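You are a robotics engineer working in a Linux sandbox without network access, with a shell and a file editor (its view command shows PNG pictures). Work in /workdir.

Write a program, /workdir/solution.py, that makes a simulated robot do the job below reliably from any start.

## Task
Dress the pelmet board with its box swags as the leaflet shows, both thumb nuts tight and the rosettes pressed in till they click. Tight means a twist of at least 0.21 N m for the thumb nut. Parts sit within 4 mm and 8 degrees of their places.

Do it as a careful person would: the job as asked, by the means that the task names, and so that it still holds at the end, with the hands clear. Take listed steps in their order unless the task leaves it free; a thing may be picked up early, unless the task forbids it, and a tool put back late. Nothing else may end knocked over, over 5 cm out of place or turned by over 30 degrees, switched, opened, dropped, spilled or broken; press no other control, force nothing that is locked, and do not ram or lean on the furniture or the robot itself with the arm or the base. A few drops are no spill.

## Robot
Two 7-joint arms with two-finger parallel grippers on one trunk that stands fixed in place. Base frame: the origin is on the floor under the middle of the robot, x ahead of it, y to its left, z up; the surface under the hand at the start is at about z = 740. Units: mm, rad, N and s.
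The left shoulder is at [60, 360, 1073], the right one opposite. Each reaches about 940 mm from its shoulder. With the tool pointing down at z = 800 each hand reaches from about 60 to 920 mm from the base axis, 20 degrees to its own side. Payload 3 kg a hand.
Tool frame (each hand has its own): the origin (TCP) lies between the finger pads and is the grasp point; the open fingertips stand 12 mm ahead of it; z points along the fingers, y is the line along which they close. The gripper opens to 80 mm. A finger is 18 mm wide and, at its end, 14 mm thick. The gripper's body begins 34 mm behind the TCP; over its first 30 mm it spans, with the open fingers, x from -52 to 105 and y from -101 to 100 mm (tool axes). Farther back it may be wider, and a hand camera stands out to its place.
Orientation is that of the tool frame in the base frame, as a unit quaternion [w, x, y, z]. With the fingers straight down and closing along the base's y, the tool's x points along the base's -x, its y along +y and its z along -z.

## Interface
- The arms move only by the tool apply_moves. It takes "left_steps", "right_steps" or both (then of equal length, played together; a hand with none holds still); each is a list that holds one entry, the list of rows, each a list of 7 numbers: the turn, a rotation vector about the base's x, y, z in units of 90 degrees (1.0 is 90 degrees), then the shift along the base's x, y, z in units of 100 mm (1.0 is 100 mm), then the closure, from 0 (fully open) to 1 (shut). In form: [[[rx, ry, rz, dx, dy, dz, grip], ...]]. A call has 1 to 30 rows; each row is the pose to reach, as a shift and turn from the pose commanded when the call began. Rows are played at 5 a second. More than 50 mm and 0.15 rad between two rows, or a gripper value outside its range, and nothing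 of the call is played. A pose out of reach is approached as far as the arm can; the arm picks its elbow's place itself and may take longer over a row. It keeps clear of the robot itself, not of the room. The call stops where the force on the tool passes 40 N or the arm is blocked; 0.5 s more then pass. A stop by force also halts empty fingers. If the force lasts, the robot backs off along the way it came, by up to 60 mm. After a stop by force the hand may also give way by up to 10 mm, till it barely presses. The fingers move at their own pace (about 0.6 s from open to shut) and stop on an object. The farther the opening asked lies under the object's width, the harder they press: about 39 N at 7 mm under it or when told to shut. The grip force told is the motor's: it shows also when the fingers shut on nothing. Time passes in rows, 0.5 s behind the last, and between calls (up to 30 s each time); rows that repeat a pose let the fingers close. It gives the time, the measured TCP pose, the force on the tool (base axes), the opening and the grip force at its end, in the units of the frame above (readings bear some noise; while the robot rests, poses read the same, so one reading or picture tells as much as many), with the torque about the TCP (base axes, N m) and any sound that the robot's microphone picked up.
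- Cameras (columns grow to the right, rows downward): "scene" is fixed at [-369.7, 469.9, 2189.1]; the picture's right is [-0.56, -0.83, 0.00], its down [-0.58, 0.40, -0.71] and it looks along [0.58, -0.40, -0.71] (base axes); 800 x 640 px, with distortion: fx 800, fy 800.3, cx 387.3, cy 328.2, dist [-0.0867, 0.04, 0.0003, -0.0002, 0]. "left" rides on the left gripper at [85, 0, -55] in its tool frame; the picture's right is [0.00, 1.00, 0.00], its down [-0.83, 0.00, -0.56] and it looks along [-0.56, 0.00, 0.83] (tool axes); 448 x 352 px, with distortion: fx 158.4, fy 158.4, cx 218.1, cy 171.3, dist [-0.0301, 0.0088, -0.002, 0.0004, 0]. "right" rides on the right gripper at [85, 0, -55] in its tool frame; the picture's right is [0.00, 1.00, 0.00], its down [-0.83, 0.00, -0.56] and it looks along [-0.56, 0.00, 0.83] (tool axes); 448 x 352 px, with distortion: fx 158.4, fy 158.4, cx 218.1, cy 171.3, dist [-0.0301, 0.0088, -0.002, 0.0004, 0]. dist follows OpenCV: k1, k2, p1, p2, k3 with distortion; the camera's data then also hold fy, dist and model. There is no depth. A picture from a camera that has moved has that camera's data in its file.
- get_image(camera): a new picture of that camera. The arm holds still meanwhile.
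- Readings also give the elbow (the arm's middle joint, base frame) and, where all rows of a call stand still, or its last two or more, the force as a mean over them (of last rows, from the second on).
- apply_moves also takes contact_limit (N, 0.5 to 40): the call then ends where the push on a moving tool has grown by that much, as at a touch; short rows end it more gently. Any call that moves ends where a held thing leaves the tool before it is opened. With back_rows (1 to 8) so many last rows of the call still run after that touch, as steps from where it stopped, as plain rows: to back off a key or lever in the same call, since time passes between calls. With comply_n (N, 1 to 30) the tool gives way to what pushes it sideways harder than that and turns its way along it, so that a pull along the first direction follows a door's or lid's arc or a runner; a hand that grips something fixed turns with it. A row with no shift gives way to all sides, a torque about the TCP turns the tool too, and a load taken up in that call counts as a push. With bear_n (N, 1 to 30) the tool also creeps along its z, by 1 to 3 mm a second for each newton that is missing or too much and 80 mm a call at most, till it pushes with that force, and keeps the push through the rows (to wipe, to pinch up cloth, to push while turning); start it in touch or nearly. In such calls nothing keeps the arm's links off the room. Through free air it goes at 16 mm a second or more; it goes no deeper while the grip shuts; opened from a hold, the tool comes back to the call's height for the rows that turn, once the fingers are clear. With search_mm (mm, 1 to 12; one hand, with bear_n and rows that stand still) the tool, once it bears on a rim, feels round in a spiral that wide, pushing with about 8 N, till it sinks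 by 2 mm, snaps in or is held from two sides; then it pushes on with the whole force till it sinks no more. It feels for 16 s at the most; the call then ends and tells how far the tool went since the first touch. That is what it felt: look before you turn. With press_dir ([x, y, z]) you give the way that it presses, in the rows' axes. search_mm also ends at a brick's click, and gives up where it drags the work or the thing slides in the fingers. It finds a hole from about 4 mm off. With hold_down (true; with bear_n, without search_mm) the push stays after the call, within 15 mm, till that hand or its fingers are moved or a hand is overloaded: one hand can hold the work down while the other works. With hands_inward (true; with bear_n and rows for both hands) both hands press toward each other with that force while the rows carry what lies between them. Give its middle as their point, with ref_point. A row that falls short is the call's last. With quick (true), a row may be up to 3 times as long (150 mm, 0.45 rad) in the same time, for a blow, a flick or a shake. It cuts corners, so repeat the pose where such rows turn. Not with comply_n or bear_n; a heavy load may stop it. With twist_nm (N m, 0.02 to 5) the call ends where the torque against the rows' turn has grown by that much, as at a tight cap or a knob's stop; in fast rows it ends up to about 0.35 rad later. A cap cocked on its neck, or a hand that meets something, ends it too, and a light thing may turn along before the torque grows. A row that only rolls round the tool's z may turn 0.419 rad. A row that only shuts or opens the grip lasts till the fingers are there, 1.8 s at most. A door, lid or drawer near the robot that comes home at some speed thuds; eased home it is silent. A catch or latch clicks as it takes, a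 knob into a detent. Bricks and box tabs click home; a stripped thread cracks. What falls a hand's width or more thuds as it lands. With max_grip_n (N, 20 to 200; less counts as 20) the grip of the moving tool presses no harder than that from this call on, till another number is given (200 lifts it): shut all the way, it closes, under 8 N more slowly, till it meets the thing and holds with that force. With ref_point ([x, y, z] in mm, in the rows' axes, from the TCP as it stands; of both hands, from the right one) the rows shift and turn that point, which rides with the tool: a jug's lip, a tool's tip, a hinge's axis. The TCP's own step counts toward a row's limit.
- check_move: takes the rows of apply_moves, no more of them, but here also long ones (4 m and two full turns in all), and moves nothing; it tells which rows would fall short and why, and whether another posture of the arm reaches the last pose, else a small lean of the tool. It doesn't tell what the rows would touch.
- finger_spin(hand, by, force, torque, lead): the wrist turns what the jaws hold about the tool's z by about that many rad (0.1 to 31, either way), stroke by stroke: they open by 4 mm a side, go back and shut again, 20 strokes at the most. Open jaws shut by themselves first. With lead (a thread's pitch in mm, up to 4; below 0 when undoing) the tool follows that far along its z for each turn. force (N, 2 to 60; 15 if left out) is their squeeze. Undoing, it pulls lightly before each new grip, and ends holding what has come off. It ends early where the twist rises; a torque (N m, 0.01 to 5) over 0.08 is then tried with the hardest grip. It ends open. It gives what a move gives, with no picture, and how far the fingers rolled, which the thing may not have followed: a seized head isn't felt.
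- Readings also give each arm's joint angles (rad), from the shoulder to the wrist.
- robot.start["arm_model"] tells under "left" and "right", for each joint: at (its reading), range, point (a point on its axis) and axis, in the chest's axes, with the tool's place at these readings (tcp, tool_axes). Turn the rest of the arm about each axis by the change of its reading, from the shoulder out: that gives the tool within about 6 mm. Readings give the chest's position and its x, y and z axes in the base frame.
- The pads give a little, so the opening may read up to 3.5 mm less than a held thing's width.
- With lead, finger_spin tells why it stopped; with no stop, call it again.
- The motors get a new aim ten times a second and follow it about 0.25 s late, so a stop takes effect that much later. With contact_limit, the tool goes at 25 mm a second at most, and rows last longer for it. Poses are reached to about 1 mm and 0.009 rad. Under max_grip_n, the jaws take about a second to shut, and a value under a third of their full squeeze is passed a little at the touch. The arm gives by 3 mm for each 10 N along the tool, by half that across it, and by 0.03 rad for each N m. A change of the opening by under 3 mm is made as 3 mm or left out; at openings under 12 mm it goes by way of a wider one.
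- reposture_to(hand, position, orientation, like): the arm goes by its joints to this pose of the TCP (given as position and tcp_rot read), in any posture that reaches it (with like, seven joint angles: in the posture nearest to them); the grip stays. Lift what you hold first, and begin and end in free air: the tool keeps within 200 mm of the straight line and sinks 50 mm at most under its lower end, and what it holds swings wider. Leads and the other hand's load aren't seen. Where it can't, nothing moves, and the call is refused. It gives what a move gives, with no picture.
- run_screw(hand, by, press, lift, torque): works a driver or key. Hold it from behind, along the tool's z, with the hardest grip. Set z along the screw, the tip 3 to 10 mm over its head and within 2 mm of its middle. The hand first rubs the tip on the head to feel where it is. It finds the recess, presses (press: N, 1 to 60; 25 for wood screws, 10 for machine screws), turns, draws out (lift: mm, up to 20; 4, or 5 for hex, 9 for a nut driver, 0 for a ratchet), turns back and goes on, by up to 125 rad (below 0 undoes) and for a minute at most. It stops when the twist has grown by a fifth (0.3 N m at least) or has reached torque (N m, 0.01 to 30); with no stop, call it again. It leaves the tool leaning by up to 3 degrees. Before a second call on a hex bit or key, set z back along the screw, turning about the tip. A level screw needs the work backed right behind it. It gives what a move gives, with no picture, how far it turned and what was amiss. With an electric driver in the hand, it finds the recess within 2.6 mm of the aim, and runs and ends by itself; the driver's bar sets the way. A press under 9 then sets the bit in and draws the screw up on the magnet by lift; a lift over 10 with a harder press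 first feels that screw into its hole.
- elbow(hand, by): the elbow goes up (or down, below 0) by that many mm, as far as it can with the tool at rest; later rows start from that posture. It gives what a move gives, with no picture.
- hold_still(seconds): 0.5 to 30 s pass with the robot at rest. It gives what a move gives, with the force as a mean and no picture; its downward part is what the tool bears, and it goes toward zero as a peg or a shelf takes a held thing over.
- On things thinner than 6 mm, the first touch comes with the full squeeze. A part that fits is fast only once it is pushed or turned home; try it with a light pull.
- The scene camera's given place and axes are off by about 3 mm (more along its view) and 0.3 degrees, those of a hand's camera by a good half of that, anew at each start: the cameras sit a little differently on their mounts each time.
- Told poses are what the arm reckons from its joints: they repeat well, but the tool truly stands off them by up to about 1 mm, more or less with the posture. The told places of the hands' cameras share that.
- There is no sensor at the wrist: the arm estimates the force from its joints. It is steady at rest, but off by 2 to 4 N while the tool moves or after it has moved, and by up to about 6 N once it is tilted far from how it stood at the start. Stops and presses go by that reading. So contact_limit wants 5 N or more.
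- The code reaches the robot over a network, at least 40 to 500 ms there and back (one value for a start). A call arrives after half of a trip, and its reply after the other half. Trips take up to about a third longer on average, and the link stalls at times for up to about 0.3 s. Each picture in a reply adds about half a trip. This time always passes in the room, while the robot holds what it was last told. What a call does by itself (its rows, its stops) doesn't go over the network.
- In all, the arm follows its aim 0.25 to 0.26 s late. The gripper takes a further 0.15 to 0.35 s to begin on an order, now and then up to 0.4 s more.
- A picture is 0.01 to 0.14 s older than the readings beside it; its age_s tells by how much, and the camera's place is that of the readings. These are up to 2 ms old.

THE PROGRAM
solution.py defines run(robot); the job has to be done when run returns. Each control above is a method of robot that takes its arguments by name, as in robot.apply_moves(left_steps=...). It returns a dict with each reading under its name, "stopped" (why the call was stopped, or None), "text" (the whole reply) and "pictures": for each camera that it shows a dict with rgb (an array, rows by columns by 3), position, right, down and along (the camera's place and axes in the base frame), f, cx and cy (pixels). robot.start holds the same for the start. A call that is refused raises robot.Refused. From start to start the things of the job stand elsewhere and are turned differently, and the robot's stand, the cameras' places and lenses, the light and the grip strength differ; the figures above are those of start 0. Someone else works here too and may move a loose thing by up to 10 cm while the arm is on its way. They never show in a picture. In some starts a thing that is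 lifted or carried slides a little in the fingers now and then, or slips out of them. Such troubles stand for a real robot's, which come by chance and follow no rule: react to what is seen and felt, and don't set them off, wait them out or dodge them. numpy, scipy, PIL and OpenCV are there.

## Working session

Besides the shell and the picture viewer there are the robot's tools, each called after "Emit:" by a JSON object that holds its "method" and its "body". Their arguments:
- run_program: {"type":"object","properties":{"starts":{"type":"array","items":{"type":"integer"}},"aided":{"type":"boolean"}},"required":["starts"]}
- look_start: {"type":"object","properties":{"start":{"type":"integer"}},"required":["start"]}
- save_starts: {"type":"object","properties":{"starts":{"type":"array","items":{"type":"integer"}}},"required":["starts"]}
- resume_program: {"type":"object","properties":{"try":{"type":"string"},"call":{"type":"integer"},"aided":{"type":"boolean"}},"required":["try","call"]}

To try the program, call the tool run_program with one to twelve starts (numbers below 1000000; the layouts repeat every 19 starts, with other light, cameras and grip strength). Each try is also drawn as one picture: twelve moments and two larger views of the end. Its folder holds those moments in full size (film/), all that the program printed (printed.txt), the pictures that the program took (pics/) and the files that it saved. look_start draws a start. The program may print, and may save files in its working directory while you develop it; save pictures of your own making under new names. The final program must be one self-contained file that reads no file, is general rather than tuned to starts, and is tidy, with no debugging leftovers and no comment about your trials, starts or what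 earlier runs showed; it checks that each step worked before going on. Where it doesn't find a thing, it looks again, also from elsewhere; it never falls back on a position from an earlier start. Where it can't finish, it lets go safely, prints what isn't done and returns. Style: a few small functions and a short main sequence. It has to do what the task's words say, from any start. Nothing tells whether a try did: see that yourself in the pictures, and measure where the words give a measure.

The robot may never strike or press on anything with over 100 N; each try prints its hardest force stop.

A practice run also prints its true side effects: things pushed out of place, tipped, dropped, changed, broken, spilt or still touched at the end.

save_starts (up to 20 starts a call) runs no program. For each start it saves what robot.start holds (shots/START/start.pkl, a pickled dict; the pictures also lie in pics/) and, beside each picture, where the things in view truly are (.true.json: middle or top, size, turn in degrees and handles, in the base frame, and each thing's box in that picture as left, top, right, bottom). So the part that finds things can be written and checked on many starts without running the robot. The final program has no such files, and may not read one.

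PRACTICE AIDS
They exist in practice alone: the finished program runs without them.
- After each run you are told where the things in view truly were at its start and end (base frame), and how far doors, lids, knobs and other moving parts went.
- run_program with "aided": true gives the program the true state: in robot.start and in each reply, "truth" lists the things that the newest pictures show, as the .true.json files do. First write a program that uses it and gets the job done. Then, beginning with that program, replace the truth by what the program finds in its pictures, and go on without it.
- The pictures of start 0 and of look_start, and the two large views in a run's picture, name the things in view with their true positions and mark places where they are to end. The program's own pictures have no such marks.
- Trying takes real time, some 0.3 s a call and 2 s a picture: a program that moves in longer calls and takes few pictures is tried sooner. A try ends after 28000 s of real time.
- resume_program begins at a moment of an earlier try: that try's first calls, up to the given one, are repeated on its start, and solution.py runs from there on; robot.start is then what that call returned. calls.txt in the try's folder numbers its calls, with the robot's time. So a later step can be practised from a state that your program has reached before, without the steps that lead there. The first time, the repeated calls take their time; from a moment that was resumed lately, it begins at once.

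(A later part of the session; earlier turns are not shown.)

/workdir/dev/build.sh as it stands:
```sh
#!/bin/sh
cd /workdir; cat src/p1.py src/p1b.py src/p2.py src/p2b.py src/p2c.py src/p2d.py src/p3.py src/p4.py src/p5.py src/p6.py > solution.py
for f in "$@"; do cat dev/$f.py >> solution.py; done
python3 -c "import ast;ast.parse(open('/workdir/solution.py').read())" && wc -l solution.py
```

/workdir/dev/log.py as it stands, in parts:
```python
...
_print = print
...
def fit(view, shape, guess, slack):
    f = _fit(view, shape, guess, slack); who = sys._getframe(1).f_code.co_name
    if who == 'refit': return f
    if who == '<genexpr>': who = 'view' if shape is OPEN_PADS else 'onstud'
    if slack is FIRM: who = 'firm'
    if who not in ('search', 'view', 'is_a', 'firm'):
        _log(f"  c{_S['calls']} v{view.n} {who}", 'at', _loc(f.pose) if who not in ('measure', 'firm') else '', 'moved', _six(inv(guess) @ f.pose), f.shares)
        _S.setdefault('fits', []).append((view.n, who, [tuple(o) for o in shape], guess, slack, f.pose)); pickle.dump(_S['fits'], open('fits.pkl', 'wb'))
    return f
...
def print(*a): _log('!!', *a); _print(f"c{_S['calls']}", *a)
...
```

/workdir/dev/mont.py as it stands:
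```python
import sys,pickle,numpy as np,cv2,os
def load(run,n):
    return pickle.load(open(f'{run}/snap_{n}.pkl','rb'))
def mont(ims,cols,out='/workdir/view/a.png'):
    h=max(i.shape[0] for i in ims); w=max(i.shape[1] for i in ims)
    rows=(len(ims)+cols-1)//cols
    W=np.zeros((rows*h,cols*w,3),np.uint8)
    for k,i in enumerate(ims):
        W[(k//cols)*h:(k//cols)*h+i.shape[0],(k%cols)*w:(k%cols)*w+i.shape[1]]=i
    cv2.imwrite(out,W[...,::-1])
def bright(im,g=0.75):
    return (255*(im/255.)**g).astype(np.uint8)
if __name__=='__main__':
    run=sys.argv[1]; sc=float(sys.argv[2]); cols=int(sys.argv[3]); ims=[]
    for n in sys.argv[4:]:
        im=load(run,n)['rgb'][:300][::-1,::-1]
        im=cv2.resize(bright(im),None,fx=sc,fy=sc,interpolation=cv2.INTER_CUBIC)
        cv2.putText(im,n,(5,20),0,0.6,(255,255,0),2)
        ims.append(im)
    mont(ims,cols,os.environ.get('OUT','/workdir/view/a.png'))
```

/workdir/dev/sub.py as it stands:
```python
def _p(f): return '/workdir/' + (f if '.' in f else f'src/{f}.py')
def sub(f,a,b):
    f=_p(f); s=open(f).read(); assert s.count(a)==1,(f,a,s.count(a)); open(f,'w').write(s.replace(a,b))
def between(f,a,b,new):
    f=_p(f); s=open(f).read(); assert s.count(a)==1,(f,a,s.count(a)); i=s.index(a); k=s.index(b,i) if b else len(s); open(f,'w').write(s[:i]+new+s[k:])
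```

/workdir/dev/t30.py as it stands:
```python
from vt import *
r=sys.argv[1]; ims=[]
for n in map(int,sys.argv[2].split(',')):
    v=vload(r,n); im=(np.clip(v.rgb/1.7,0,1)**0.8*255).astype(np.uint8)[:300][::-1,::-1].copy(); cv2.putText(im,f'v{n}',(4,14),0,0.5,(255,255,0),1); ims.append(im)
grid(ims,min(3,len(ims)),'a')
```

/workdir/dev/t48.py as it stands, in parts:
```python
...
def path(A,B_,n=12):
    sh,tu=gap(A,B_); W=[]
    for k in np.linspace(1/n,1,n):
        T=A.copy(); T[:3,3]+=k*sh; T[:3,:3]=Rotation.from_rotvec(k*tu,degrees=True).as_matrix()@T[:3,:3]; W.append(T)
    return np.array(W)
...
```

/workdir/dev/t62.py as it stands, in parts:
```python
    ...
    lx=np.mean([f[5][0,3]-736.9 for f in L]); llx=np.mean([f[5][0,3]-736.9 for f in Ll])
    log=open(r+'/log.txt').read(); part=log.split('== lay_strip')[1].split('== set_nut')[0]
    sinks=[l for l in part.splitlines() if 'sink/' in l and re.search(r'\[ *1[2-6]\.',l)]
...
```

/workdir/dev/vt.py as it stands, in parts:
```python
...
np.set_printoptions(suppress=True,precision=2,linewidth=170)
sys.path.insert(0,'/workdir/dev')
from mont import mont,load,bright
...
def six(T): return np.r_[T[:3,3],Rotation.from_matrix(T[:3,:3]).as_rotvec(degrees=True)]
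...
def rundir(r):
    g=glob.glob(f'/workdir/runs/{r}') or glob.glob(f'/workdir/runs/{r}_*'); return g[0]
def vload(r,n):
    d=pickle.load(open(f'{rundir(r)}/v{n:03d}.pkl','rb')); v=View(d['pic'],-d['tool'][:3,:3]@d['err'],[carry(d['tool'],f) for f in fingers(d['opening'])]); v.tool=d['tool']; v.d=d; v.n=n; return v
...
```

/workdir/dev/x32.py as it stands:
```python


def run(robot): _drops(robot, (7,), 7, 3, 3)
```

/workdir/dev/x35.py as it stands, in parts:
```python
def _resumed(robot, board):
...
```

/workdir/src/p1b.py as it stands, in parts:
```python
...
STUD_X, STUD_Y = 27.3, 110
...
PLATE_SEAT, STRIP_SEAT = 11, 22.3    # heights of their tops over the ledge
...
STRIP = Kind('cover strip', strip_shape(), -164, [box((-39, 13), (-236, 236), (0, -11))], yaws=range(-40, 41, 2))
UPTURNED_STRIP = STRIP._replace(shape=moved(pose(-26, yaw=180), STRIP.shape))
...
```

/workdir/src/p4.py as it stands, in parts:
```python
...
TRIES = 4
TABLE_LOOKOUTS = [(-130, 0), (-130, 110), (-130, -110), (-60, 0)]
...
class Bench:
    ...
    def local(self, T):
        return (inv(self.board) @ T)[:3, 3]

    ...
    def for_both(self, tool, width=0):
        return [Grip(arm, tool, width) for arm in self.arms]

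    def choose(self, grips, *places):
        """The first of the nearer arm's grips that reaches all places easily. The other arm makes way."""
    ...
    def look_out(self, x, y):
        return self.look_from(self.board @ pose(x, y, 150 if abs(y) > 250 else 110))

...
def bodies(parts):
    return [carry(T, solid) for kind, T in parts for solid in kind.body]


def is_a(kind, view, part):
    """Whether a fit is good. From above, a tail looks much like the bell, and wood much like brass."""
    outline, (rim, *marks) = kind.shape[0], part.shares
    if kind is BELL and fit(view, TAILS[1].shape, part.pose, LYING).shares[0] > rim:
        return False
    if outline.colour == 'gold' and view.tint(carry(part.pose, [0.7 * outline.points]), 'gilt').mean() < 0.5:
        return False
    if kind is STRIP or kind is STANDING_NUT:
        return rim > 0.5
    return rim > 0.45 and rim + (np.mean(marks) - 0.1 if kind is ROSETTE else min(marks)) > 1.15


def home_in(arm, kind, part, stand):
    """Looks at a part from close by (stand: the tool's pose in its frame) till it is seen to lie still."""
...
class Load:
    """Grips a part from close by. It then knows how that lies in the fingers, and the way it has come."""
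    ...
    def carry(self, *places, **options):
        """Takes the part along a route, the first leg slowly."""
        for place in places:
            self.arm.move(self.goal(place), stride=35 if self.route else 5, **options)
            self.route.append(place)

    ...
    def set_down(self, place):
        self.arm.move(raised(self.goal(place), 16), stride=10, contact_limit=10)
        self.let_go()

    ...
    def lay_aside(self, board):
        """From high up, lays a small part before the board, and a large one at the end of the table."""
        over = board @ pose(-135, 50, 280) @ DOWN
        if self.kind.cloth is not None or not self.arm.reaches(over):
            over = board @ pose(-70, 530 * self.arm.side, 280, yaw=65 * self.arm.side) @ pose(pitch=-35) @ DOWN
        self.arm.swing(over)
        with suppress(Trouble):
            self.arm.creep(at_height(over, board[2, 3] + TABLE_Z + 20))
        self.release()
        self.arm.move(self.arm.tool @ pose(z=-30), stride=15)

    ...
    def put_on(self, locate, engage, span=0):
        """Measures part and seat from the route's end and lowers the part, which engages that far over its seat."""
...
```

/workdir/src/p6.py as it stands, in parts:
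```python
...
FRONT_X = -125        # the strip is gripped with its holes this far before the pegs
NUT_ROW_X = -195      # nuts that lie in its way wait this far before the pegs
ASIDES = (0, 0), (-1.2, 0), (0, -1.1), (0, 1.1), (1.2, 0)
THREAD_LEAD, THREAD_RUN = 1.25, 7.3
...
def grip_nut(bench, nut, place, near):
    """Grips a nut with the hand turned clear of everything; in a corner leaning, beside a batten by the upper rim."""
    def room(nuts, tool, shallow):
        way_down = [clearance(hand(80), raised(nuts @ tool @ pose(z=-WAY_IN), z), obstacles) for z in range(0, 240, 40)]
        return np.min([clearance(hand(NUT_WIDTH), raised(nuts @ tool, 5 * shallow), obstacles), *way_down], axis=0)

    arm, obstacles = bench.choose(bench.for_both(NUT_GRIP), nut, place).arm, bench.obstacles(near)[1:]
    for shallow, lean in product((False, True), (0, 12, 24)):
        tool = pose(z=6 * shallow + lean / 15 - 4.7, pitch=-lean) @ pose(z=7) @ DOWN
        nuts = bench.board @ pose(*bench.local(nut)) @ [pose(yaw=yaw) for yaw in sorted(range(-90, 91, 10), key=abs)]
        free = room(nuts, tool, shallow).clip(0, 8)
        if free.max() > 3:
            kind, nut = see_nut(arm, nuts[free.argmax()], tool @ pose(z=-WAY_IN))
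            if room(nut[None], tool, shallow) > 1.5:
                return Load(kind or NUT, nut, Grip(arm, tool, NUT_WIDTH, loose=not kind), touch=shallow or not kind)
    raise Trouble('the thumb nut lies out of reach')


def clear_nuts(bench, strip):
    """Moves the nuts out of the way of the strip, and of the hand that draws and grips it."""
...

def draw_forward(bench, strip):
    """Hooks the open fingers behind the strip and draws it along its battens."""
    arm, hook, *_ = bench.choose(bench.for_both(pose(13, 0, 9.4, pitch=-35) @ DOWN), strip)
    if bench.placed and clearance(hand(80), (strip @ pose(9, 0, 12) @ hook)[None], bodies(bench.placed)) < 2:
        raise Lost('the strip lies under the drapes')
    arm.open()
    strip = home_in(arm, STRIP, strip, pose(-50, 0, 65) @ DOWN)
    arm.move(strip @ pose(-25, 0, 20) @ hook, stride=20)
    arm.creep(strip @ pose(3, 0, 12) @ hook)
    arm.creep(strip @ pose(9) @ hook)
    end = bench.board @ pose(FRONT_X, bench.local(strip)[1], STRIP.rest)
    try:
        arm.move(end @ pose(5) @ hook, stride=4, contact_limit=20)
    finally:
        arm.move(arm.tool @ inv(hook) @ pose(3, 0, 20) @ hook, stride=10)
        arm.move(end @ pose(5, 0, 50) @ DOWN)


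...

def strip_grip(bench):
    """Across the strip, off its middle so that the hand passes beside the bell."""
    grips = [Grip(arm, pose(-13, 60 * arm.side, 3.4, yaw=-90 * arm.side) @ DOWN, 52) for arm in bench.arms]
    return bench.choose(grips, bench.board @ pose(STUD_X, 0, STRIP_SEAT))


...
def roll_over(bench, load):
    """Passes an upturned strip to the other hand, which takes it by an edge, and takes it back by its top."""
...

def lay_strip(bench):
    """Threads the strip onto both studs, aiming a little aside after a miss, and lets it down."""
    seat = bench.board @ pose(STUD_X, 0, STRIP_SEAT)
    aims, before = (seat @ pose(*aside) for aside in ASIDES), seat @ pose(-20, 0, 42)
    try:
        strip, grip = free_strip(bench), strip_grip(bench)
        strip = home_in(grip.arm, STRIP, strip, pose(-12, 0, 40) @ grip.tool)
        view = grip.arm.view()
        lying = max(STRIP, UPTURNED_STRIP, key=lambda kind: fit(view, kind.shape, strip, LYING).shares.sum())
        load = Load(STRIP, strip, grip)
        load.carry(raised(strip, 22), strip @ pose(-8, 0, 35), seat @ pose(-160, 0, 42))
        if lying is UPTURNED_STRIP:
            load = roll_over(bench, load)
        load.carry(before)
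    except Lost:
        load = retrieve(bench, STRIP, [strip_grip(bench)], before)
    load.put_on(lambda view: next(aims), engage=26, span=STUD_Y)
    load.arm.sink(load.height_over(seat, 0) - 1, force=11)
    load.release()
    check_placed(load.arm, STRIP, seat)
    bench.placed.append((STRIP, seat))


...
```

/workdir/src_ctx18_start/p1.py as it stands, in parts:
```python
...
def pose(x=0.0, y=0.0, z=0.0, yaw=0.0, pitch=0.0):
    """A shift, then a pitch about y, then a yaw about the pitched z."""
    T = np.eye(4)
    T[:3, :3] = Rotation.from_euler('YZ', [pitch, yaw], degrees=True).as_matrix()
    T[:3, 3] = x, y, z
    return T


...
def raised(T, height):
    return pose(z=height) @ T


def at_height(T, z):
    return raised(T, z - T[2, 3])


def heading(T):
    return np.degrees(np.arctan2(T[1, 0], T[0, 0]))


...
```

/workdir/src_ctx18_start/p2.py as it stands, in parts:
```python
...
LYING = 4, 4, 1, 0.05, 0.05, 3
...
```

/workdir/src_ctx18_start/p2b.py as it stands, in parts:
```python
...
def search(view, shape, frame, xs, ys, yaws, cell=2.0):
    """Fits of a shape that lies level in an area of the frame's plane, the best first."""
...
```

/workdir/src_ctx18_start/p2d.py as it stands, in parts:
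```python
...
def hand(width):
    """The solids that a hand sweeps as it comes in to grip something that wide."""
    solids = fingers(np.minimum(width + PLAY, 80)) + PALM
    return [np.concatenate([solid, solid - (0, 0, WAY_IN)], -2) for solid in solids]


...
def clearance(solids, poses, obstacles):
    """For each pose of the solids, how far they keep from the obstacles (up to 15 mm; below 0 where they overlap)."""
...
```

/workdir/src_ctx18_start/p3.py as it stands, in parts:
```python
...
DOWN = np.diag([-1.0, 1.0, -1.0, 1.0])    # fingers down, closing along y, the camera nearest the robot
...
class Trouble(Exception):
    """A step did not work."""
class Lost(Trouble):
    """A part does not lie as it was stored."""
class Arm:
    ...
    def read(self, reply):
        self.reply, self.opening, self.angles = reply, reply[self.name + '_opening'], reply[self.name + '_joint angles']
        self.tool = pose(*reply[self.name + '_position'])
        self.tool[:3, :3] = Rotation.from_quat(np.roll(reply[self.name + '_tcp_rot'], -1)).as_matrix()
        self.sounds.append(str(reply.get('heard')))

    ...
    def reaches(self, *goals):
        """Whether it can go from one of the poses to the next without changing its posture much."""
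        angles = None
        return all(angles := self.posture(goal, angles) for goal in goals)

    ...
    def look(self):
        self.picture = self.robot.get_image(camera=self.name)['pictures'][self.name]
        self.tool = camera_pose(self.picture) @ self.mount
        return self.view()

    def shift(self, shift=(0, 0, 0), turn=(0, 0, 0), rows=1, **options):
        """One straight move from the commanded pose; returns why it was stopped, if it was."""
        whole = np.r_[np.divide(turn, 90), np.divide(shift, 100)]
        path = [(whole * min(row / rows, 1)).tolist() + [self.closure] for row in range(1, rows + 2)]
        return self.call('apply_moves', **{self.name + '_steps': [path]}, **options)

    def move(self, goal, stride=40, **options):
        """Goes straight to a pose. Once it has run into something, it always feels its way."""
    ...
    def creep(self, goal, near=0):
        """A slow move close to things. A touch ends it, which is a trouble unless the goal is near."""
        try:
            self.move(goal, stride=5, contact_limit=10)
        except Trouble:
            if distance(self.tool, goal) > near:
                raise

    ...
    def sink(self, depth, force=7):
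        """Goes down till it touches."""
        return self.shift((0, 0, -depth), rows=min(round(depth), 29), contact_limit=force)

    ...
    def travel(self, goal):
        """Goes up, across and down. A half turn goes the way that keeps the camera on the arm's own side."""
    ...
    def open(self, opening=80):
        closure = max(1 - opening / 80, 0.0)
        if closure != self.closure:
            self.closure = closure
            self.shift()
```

```bash
cd /workdir; for s in 3 4 6 15 2; do echo "=== $s"; sed -n '/DROP/,$p' runs/088_start$s/log.txt | sed 's/tool \[.*//; s/  */ /g' | cut -c1-140 | { if [ $s = 6 ]; then tac | sed '/DROP/q' | tac; else cat; fi; } | head -$([ $s = 3 ] && echo 17 || echo 9); done
```

```text
=== 3
 DROP cover strip near [-76. -0. 64.] call 287
 c288 t641 r open/apply_ [-89.61 -59.93 67.93 -0.14 0.01 89.89] F [-2.7, 1.2, 0.1] o 0.0 
!! the held thing left the tool
 c289 t642 r open/apply_ [-89.61 -59.93 67.93 -0.14 0.01 89.89] F [-2.7, 1.2, 0.1] o 61.3 
 c290 t644 r open/apply_ [-89.61 -59.93 67.93 -0.14 0.01 89.89] F [-2.8, 1.2, 0.2] o 80.0 
 TRUTH cover strip [ 642. -153. 756. -90. 0.] 
 c293 v57 search [-82.6 -2.8 0.2] [1. 0.8 1. 0.4 0.4] | [-82.9 31.7 0.3] [0.8 0. 0.3 0.1 0. ] | [-82.6 -39.5 0.2] [0.8 0.1 0. 0. 0.1]
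 c295 v58 search [-195.3 -101.3 0. ] [1. 1.] | [-194. 148.2 0. ] [1. 1.] | [-115.5 147.2 -0. ] [0.4 0.4]
 c298 v59 home_in at [-195.4 -101. -170.95 0. 0. -0.01] moved [-0.09 0.27 -0.05 0. 0. -0.01] [1. 1.]
 c299 t665 r open/apply_ [-195.16 -100.98 -123.56 0.1 0.12 0.1 ] F [-1.8, -0.1, -1.1] o 47.0 
 c301 t670 r open/apply_ [-196.06 -100.6 -169.06 -0.48 0.11 0.1 ] F [-2.3, 1.8, 0.5] o 28.8 
 c302 t671 r move/apply_ [-195.46 -101.49 -146.75 0.1 0.12 0.1 ] F [-1.3, 1.2, 0.2] o 0.0 row 6 (right hand): the held thing left the tool 
!! stopped in row 6 (right hand): the held thing left the tool
 c303 t673 r open/apply_ [-195.46 -101.49 -146.65 0.1 0. 0.1 ] F [-1.3, 1.2, 0.2] o 38.0 
 c304 t674 r open/apply_ [-195.46 -101.49 -146.75 0.1 0. 0.1 ] F [-1.3, 1.3, 0.1] o 80.0 
 c307 v60 search [-82.9 -2.3 0.2] [1. 0.8 1. 0.2 0.4] | [-83.1 34.1 0.2] [0.8 0. 0. 0.1 0. ] | [-82.8 -39.3 0.2] [0.8 0. 0. 0. 0.1]
 c309 v61 search [-194. 148.2 0. ] [1. 1.] | [-196.5 -102.9 0. ] [1. 1.] | [-115.3 -146.4 0. ] [0.4 0.4]
=== 4
 DROP cover strip near [-132. -0. 64.] call 309
 c310 t660 r open/apply_ [-144.73 -59.99 66.87 -0.28 -0.1 89.89] F [-0.3, 0.2, 0.5] o 0.0 
!! the held thing left the tool
 c311 t661 r open/apply_ [-144.73 -59.99 66.87 -0.28 -0.1 89.89] F [-0.3, 0.2, 0.6] o 60.8 
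 c312 t663 r open/apply_ [-144.73 -59.99 66.87 -0.28 -0.1 89.89] F [-0.3, 0.2, 0.5] o 79.8 
 TRUTH cover strip [ 536. -154. 761. -90. 180.] 
 TRUTH thumb nut [ 537. -18. 747. -106. 0.] 
 c316 v60 search [-189. -45.3 0.1] [0.8 0. 0. 0. 0.2] | [-189. -6.2 0.1] [0.9 0. 0. 0. 0. ] | [-189. 38.8 0.1] [0.8 0. 0. 0.1 0. ]
 c319 v61 search [ -80.2 -153.5 -0. ] [0.5 0. ] | [-114.8 -136.8 -0. ] [0.1 0.4] | [-113.8 137.2 0. ] [0.1 0.4]
=== 6
 DROP cover strip near [-133. 1. 0.] call 234
 c235 t467 r open/apply_ [-146.72 -58.38 3.06 -0. 0.13 89.09] F [0.8, -0.5, -0.5] o 0.0 
!! the held thing left the tool
 c236 t468 r open/apply_ [-146.72 -58.38 3.16 -0. 0.13 89.09] F [0.8, -0.5, -0.5] o 61.1 
 c237 t470 r open/apply_ [-146.72 -58.38 3.06 -0. 0.13 89.09] F [0.8, -0.5, -0.5] o 80.0 
 TRUTH cover strip [ 568. -147. 755. -91. 159.] 
 TRUTH thumb nut [ 539. -24. 748. -121. 0.] 
 TRUTH thumb nut [ 534. -274. 747. -74. 0.] 
 c240 v51 search [-158.1 43.5 -0.7] [0.4 0. 0. 0.2 0. ] | [-159.1 -37.9 -0.7] [0.4 0. 0. 0. 0.2] | [-158.6 4.4 -0.7] [0.5 0. 0. 0. 0. ]
=== 15
 DROP cover strip near [-134. 5. -64.] call 198
 c199 t399 r open/apply_ [-147.55 -55.57 -61.02 -0.16 0.07 89.05] F [-1.6, -1.6, -2.2] o 0.0 
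!! the held thing left the tool
 c200 t401 r open/apply_ [-147.55 -55.57 -61.02 -0.05 0.12 89.05] F [-1.7, -1.6, -2.2] o 61.4 
 c201 t402 r open/apply_ [-147.48 -55.5 -61.02 -0.05 0.12 89.05] F [-1.6, -1.6, -2.1] o 80.0 
 TIGHT c201 _drop_move/rise 4 at [-142. -55. -27.]
 TRUTH cover strip [ 301. -503. 755. -135. 158.] 
 TRUTH thumb nut [ 372. -400. 750. -156. 22.] 
 TRUTH thumb nut [ 194. -576. 749. -113. 16.] 
=== 2
 DROP cover strip near [ 7. 1. 64.] call 194
 c195 t418 r open/apply_ [ -6.1 -59.76 67.17 -0.28 -0.11 90.07] F [-0.4, 1.0, 1.7] o 0.0 
!! the held thing left the tool
 c196 t420 r open/apply_ [ -6.1 -59.76 67.17 -0.28 -0.11 90.07] F [-0.5, 1.0, 1.6] o 60.5 
 c197 t422 r open/apply_ [ -6.1 -59.76 67.17 -0.28 -0.11 90.07] F [-0.5, 1.1, 1.6] o 79.4 
 TRUTH cover strip [ 706. -151. 943. -90. 1.] 
 c200 v43 search [-27.5 178.1 -37.9] [0.2 0. 0. 0. 0. ] | [ -28. -175.1 38.2] [0.2 0. 0. 0. 0. ] | [ -55.6 -139.8 38.2] [0.1 0. 0. 0. 0. ]
 c202 v44 search [ -24.8 -166.7 27.9] [0.2 0. 0.6 0. 0.1] | [ -25.3 -115.6 37.6] [0.1 0. 0.7 0. 0. ] | [ -23.9 -190.5 31.6] [0.2 0. 0.6 0. 0
 c204 v45 search [-31.3 155.3 -27.3] [0.2 0.3 0. 0.1 0. ] | [-24.7 177.8 -28.8] [0.2 0.4 0. 0. 0. ] | [-53.7 162.1 -34.3] [0.2 0.4 0. 0. 0. 
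```

```bash
cd /workdir; grep -n "c21[0-9]" runs/088_start0/log.txt | cut -c1-140 | head -8; sed -n '208,216p' runs/088_start0/calls.txt | tr '\n' ';'; grep "board \[" runs/088_start[035]/log.txt | cut -c1-110; cat > dev/x37.py <<'EOF'


def run(robot):
    bench = _resumed(robot, pose(737, -150, 924.6))
    arm = bench.arms[0]
    def where(label):
        arm.look()
        t = [t for t in arm.truth if 'strip' in t['name']][0]
        _print(label, np.round(t['centre'], 1), t['yaw'], t['tilt'])
        return pose(t['centre'][0], t['centre'][1], 760.6)
    bench.look_out(-130, 0)
    centre = where('start')
    for force, pitch, opening, rows in ((3, -35, 0, 16), (8, -35, 0, 16), (20, -35, 0, 16), (8, -10, 0, 16), (8, -35, 80, 16), (8, -35, 0, 5)):
        tips = pose(-14, 0, 15, pitch=pitch) @ DOWN
        if bench.local(centre)[0] < -100: break
        if pitch > -30 and bench.local(centre)[0] > -72: continue
        arm.open(opening)
        arm.move(centre @ pose(-50, 0, 40) @ tips, stride=20)
        arm.creep(raised(centre @ tips, 5))
        arm.sink(12, force=5)
        x = arm.tool[0, 3]
        r = arm.shift((-25, 0, 0), rows=rows, bear_n=force, press_dir=[0, 0, -1])
        moved_by = arm.tool[0, 3] - x; F = arm.reply['right_force']
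        arm.move(arm.tool @ pose(z=-50), stride=15)
        centre = where(f'F{force} p{pitch} o{opening} rows{rows} tool {moved_by:.0f} {F} {r}')
EOF
dev/build.sh log x35 x37
```

```text
110:  c210 t391 r open/apply_ [-61.91 -59.2   67.84   0.16  -0.16  90.12] F [0.6, -0.9, 1.3] o 0.0   
112:  c211 t392 r open/apply_ [-61.91 -59.2   67.84   0.16  -0.16  90.12] F [0.5, -1.0, 1.3] o 60.5   
113:  c212 t394 r open/apply_ [-61.91 -59.2   67.84   0.16  -0.16  90.12] F [0.6, -0.9, 1.3] o 79.6   
117:  c216 v43 search [-56.9  -8.2   1.8] [1. 0. 0. 0. 0.] | [-58.2  32.    1.7] [0.8 0.  0.  0.1 0. ] | [-56.3 -33.9   1.8] [0.8 0.  0.  0.
118:  c219 v44 search [-195.1 -151.1   -0. ] [1. 1.] | [-195.7   99.5   -0. ] [1. 1.] | [-118.2  136.3    0. ] [0.1 0.3]
208 386.9 s apply_moves;209 389.1 s hold_still;210 390.9 s apply_moves;211 392.5 s apply_moves;212 393.9 s apply_moves;213 395.1 s apply_moves;214 398.6 s apply_moves;215 399.6 s apply_moves;216 399.7 s get_image;runs/088_start0/log.txt:   board [ 736.96 -150.7   924.11   -0.04    0.      0.05] eye [array([ 0.64,  0.8 , -
runs/088_start3/log.txt:   board [ 736.84 -151.39  925.59    0.02   -0.     -0.22] eye [array([-0.24, -0.92, -
runs/088_start5/log.txt:   board [ 736.88 -151.13  924.86    0.03    0.     -0.3 ] eye [array([ 0.94,  0.85, -
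1742 solution.py
```

Emit:
{"method": "resume_program", "body": {"try": "088_start0", "call": 216, "aided": true}}

```text
start 0: the program crashed; ended at 458 s after 30 calls; force stops 0; side effects: none; picture: runs/089_start0/film.png
truly, at the start (base frame, mm): sample swag middle [587.0, 235.0, 815.0], turned -90.0 degrees; sample swag middle [587.0, -535.0, 815.0], turned -90.0 degrees; pleated tail middle [733.0, 160.0, 832.0], turned -90.0 degrees; pleated tail middle [733.0, -460.0, 832.0], turned -90.0 degrees; fabric bell middle [732.0, 260.0, 858.0], turned -90.0 degrees; cover strip middle [647.0, -173.0, 756.0], turned -90.0 degrees; thumb nut middle [576.0, -149.0, 747.0], turned -62.0 degrees; gold rosette middle [760.0, -554.0, 814.0], turned -90.0 degrees; thumb nut middle [548.0, -91.0, 747.0], turned -84.0 degrees; gold rosette middle [760.0, -626.0, 814.0], turned -90.0 degrees
truly, at the end (base frame, mm): 
start [ 671. -157.  756.] -88.0 180
F3 p-35 o0 rows16 tool -25 [1.3, -1.9, 1.7] None [ 669. -157.  756.] -88.0 180
F8 p-35 o0 rows16 tool -26 [2.7, -2.0, 5.6] None [ 666. -157.  756.] -89.0 180
F20 p-35 o0 rows16 tool -24 [2.4, -2.3, 14.6] None [ 661. -157.  756.] -89.0 180
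Traceback (most recent call last):
  File "solution.py", line 1742, in run
    centre = where(f'F{force} p{pitch} o{opening} rows{rows} tool {moved_by:.0f} {F} {r}')
  File "solution.py", line 1725, in where
    t = [t for t in arm.truth if 'strip' in t['name']][0]
        ~~~~~~~~~~~~~~~~~~~~~~~~~~~~~~~~~~~~~~~~~~~~~~^^^
IndexError: list index out of range
```

```bash
cd /workdir; cat > dev/t72.py <<'EOF'
from vt import *
import re
def truth_of(v):
    t=[t for t in (v.d['truth'] or []) if 'strip' in t['name']]
    return None if not t else (carry(inv(v.d['board']),t[0]['centre'])[0],t[0]['tilt'])
for r,ns in (('088_start0',[43]),('088_start3',[57,60]),('088_start4',[60]),('088_start5',[47]),('088_start6',[51]),('088_start15',[45]),('088_start2',[43,44,45,46])):
    log=open(rundir(r)+'/log.txt').read(); 
    if r in('088_start5','088_start15'): ns=[int(re.search(r'v(\d+) search',log[log.index('DROP'):])[1])]
    for n in ns:
        v=vload(r,n); B=v.d['board']
        for level,xs in ((STRIP.rest,(-260,-25)),(STRIP_SEAT,(-60,70))):
            f=search(v,STRIP.shape[:1],raised(B,level),xs,(-300,300),STRIP.yaws)
            print(r,n,'tool',(inv(B)@v.tool)[:3,3].round(),'level',level,[((inv(B)@g.pose@pose(-13))[:3,3].round(1).tolist(),round(heading(inv(B)@g.pose),1).item(),g.shares.round(2).tolist()) for g in f[:2]],'TRUE',truth_of(v))
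EOF
cd dev; python3 t72.py | cut -c1-230; grep -n "strip" ../runs/080_start253/printed.txt | head -5; python3 t30.py 088_start2 43,46,51
```

```text
088_start0 43 tool [-130.    0.  110.] level -164 [([-69.9, -8.6, -163.8], 1.8, [1.0]), ([-69.2, -34.3, -163.6], 1.8, [0.84])] TRUE (array([ -65.96,   -6.13, -168.12]), 180)
088_start0 43 tool [-130.    0.  110.] level 22.3 [([-35.5, 19.9, 22.5], -0.6, [0.33]), ([-36.3, -22.1, 22.9], -0.5, [0.32])] TRUE (array([ -65.96,   -6.13, -168.12]), 180)
088_start3 57 tool [-130.    1.  110.] level -164 [([-95.6, -2.1, -164.7], 0.2, [1.0]), ([-95.8, 23.2, -164.2], 0.3, [0.84])] TRUE (array([ -94.83,   -2.01, -169.58]), 0)
088_start3 57 tool [-130.    1.  110.] level 22.3 [([-36.0, -21.3, 23.0], -0.5, [0.35]), ([-36.4, 21.2, 23.1], -0.5, [0.32])] TRUE (array([ -94.83,   -2.01, -169.58]), 0)
088_start3 60 tool [-130.    0.  110.] level -164 [([-95.8, -2.1, -164.6], 0.2, [1.0]), ([-96.0, 23.8, -164.1], 0.2, [0.83])] TRUE (array([ -94.83,   -2.01, -169.58]), 0)
088_start3 60 tool [-130.    0.  110.] level 22.3 [([-36.1, -21.0, 22.8], -0.7, [0.34]), ([-34.6, 43.5, 22.5], -0.8, [0.29])] TRUE (array([ -94.83,   -2.01, -169.58]), 0)
088_start4 60 tool [-130.   -0.  110.] level -164 [([-202.0, -6.3, -163.2], 0.1, [0.91]), ([-202.0, 17.9, -163.3], 0.1, [0.79])] TRUE (array([-200.87,   -4.37, -163.16]), 180)
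088_start4 60 tool [-130.   -0.  110.] level 22.3 [([-32.2, -151.3, 22.6], 1.0, [0.36]), ([-33.4, 20.3, 22.7], -0.9, [0.34])] TRUE (array([-200.87,   -4.37, -163.16]), 180)
088_start5 48 tool [-130.   -0.  110.] level -164 [([-75.3, -4.4, -164.1], -12.3, [0.99]), ([-70.4, 19.0, -163.6], -12.4, [0.84])] TRUE (array([ -73.85,   -5.35, -167.86]), 180)
088_start5 48 tool [-130.   -0.  110.] level 22.3 [([-35.2, -22.1, 23.6], 0.0, [0.4]), ([-34.4, -46.0, 22.7], -0.0, [0.29])] TRUE (array([ -73.85,   -5.35, -167.86]), 180)
088_start6 51 tool [-129.    0.  110.] level -164 [([-171.6, 4.5, -164.0], -0.7, [0.46]), ([-171.4, 26.0, -164.0], -0.7, [0.4])] TRUE (array([-168.58,    3.79, -170.24]), 159)
088_start6 51 tool [-129.    0.  110.] level 22.3 [([-35.3, -20.0, 23.0], 0.4, [0.33]), ([-35.5, 21.3, 23.0], -0.5, [0.31])] TRUE (array([-168.58,    3.79, -170.24]), 159)
088_start15 43 tool [-130.   -1.  110.] level -164 [([-171.5, 8.2, -164.0], 0.1, [0.48]), ([-171.4, -13.9, -164.1], 0.1, [0.42])] TRUE (array([-168.15,    7.66, -169.22]), 158)
088_start15 43 tool [-130.   -1.  110.] level 22.3 [([-34.0, -21.6, 23.5], -0.2, [0.43]), ([-34.1, 19.5, 23.0], -0.6, [0.39])] TRUE (array([-168.15,    7.66, -169.22]), 158)
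088_start2 43 tool [-130.    0.  110.] level -164 [([-37.6, 186.2, -164.1], -37.9, [0.2]), ([-38.1, -183.1, -164.0], 38.2, [0.2])] TRUE (array([-30.5 ,  -0.94,  18.04]), 1)
088_start2 43 tool [-130.    0.  110.] level 22.3 [([-31.3, 0.2, 22.6], -0.0, [0.92]), ([-31.0, 23.7, 22.3], -0.0, [0.74])] TRUE (array([-30.5 ,  -0.94,  18.04]), 1)
088_start2 44 tool [-130.  110.  110.] level -164 [([-40.8, -185.5, -164.0], 31.4, [0.19]), ([-40.5, -164.7, -164.0], 27.9, [0.19])] TRUE (array([-30.5 ,  -0.94,  18.04]), 1)
088_start2 44 tool [-130.  110.  110.] level 22.3 [([-30.8, -43.2, 22.1], -0.0, [0.9]), ([-30.9, -0.5, 22.2], 0.0, [0.89])] TRUE (array([-30.5 ,  -0.94,  18.04]), 1)
088_start2 45 tool [-130. -110.  110.] level -164 [([-35.1, 184.9, -164.0], -28.6, [0.23]), ([-42.3, 164.4, -164.0], -27.5, [0.2])] TRUE (array([-30.5 ,  -0.94,  18.04]), 1)
088_start2 45 tool [-130. -110.  110.] level 22.3 [([-31.6, 41.0, 22.6], 0.0, [0.91]), ([-31.5, -0.9, 22.5], 0.0, [0.88])] TRUE (array([-30.5 ,  -0.94,  18.04]), 1)
088_start2 46 tool [-60.   0. 110.] level -164 [([-40.7, -159.2, -163.9], 25.6, [0.18]), ([-40.2, 162.6, -163.9], -25.4, [0.18])] TRUE (array([-30.5 ,  -0.94,  18.04]), 1)
088_start2 46 tool [-60.   0. 110.] level 22.3 [([-31.4, -0.0, 22.9], 0.0, [0.71]), ([-31.2, -22.5, 22.6], 0.0, [0.5])] TRUE (array([-30.5 ,  -0.94,  18.04]), 1)
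3:c279 the cover strip is no longer as it was gripped; 6 more tries
10:c397 Gave up: the thumb nut lies out of reach. Not done: the cover strip, the right thumb nut, tightening it, the left thumb nut, tightening it, the left rosette, pressing it in, the right rosette, pressing it in
```

View /workdir/view/a.png

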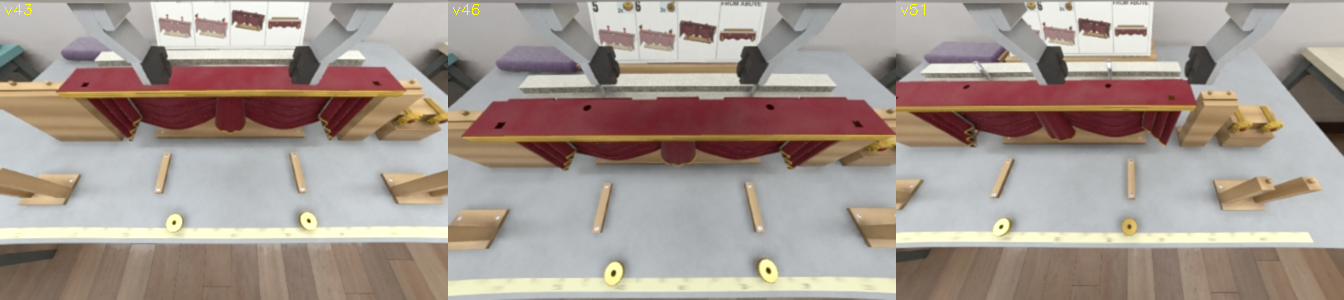

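```bash
cd /workdir; python3 - <<'EOF'
import sys; sys.path.insert(0,'/workdir/dev')
from sub import sub, between
between('p6','def draw_forward(','def strip_grip(','''def find_strip(bench):
    """The strip by its outline, whichever way up it lies: on the table or, after a fall, on the board."""
    for x, y in TABLE_LOOKOUTS:
        view = bench.look_out(x, y)
        for level, xs, least in (STRIP.rest, (-260, -25), 0.35), (STRIP_SEAT, (-60, 70), 0.6):
            strip = search(view, STRIP.shape[:1], raised(bench.board, level), xs, (-300, 300), STRIP.yaws)[0]
            if strip.shares[0] > least:
                return strip.pose
    raise Lost('no cover strip is to be seen')


def wipe_forward(bench, arm, strip):
    """Under the drapes there is no room behind the strip. Pressed and wiped, it follows the fingers a little way."""
    x, y, _ = bench.local(strip)
    start = bench.board @ pose(min(x + 8, WIPE_X), y, STRIP.rest + 20, pitch=-35) @ DOWN
    stroke = bench.local(start)[0] - x + 33
    if stroke < 5:
        raise Trouble('the cover strip lies out of reach')
    arm.travel(pose(*-50 * bench.board[:3, 0]) @ raised(start, 40))
    arm.open(0)
    arm.creep(start)
    if arm.sink(10, force=5):
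        arm.shift(-stroke * bench.board[:3, 0], rows=20, bear_n=20, press_dir=[0, 0, -1])
    arm.move(arm.tool @ pose(z=-50), stride=15)


def draw_forward(bench, strip):
    """Hooks the open fingers behind the strip and draws it along its battens."""
    arm, hook, *_ = bench.choose(bench.for_both(pose(13, 0, 9.4, pitch=-35) @ DOWN), strip)
    if bench.placed and clearance(hand(80), (strip @ pose(9, 0, 12) @ hook)[None], bodies(bench.placed)) < 2:
        return wipe_forward(bench, arm, strip)
    arm.open()
    strip = home_in(arm, STRIP, strip, pose(-50, 0, 65) @ DOWN)
    arm.move(strip @ pose(-25, 0, 20) @ hook, stride=20)
    arm.creep(strip @ pose(3, 0, 12) @ hook)
    arm.creep(strip @ pose(9) @ hook)
    end = bench.board @ pose(FRONT_X, bench.local(strip)[1], STRIP.rest)
    try:
        arm.move(end @ pose(5) @ hook, stride=4, contact_limit=20)
    finally:
        arm.move(arm.tool @ inv(hook) @ pose(3, 0, 20) @ hook, stride=10)
        arm.move(end @ pose(5, 0, 50) @ DOWN)


def level_strip(bench, strip):
    """Takes a strip that has tipped off its battens with a deep grip, and lays it back on them."""
    with suppress(Lost):    # it may lie on the nuts
        clear_nuts(bench, strip)
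    grip = strip_grip(bench)
    strip = home_in(grip.arm, STRIP, strip, pose(-12, 0, 40) @ grip.tool)
    load = Load(STRIP, strip, grip._replace(tool=raised(grip.tool, -9)))
    place = bench.board @ pose(FRONT_X, np.clip(bench.local(strip)[1], -30, 30), STRIP.rest)
    load.carry(raised(strip, 18), raised(place, 18))
    load.set_down(place)


def free_strip(bench):
    """Brings the strip so far from the board that the hand can grip it under the hung parts."""
    for _ in range(3 * TRIES):
        strip = find_strip(bench)
        short, _, height = bench.local(strip) - (FRONT_X, 0, 0)
        if height > 0:
            return strip
        if short < -4.5:
            level_strip(bench, strip)
            continue
        clear_nuts(bench, strip)
        if short < 3 and abs(heading(inv(bench.board) @ strip)) < 2.5:
            return strip
        draw_forward(bench, strip)
    raise Trouble('the strip does not come forward')


''')
between('p6','def lay_strip(','    load.put_on(lambda view: next(aims)','''def take_strip(bench, before):
    """Takes the strip up, turns it over if its holes lie on the wrong side, and brings it before the studs."""
    strip, grip = free_strip(bench), strip_grip(bench)
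    strip = home_in(grip.arm, STRIP, strip, pose(-12, 0, 40) @ grip.tool)
    view = grip.arm.view()
    lying = max(STRIP, UPTURNED_STRIP, key=lambda kind: fit(view, kind.shape, strip, LYING).shares.sum())
    load = Load(STRIP, strip, grip)
    if bench.local(strip)[2] > 0:
        load.carry(at_height(strip, before[2, 3]))
    else:
        load.carry(raised(strip, 22), strip @ pose(-8, 0, 35), before @ pose(-140))
    if lying is UPTURNED_STRIP:
        load = roll_over(bench, load)
    load.carry(before)
    return load


def lay_strip(bench):
    """Threads the strip onto both studs, aiming a little aside after a miss, and lets it down."""
    seat = bench.board @ pose(STUD_X, 0, STRIP_SEAT)
    aims = (seat @ pose(*aside) for aside in ASIDES)
    load = take_strip(bench, seat @ pose(-20, 0, 42))
''')
sub('p6',"""    raise Trouble('the thumb nut lies out of reach')""","""    raise Lost('the thumb nut lies out of reach')""")
sub('p6',"""ASIDES = (0, 0)""","""WIPE_X = -64          # the leaning hand gets its fingers no nearer to them under the drapes
ASIDES = (0, 0)""")
sub('p4',"""        return rim > 0.5
""","""        return rim > (0.35 if kind is STRIP else 0.5)
""")
sub('p4','''        over = board @ pose(-135, 50, 280) @ DOWN
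        if self.kind.cloth is not None or not self.arm.reaches(over):
            over = board @ pose(-70, 530 * self.arm.side, 280, yaw=65 * self.arm.side) @ pose(pitch=-35) @ DOWN
''','''        side = self.arm.side
        spot = pose(-138, 60 * side, 280, yaw=-90 * side) if self.kind is STRIP else pose(-135, 50, 280)
        over = board @ spot @ DOWN
        if self.kind.cloth is not None or not self.arm.reaches(over):
            over = board @ pose(-70, 530 * side, 280, yaw=65 * side) @ pose(pitch=-35) @ DOWN
''')
sub('p4','''"""From high up, lays a small part before the board, and a large one at the end of the table."""''','''"""From high up, lays a drapery at the end of the table, and any other part before the board."""''')
EOF
cat > dev/t73.py <<'EOF'
from vt import *
import re
res=[]
for f in sorted(glob.glob('/workdir/runs/08[12]_start*/log.txt')):
    r=f.split('/')[-2]; log=open(f).read()
    for step in ('== free_strip','== lay_strip'):
        if step not in log: continue
        n=int(re.search(r'v(\d+) search',log[log.index(step):])[1]); v=vload(r,n); B=v.d['board']
        a,b=[search(v,sh,raised(B,STRIP.rest),(-260,-25),(-300,300),STRIP.yaws)[0] for sh in (STRIP.shape,STRIP.shape[:1])]
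        res.append(np.r_[six(inv(a.pose)@b.pose)[[0,1,5]],b.shares[0]])
res=np.array(res); print(len(res),'max diff',abs(res).max(0),'min rim',res[:,3].min())
EOF
cd dev; python3 t73.py; cd ..; sed -i "s/if who not in ('search', 'view', 'is_a', 'firm')/if who not in ('search', 'view', 'is_a', 'firm', 'nothing')/" dev/log.py; dev/build.sh log drop x29 x31 x32; awk 'length>120' src/*.py
```

```text
48 max diff [0.2  2.12 0.02 1.  ] min rim 0.8723404255319149
1833 solution.py
```

```bash
cd /workdir; printf '\n\ndef run(robot): _drops(robot, (7,), 7, 4, 4)\n' > dev/x32.py; dev/build.sh log drop x29 x31 x32
```

```text
1833 solution.py
```

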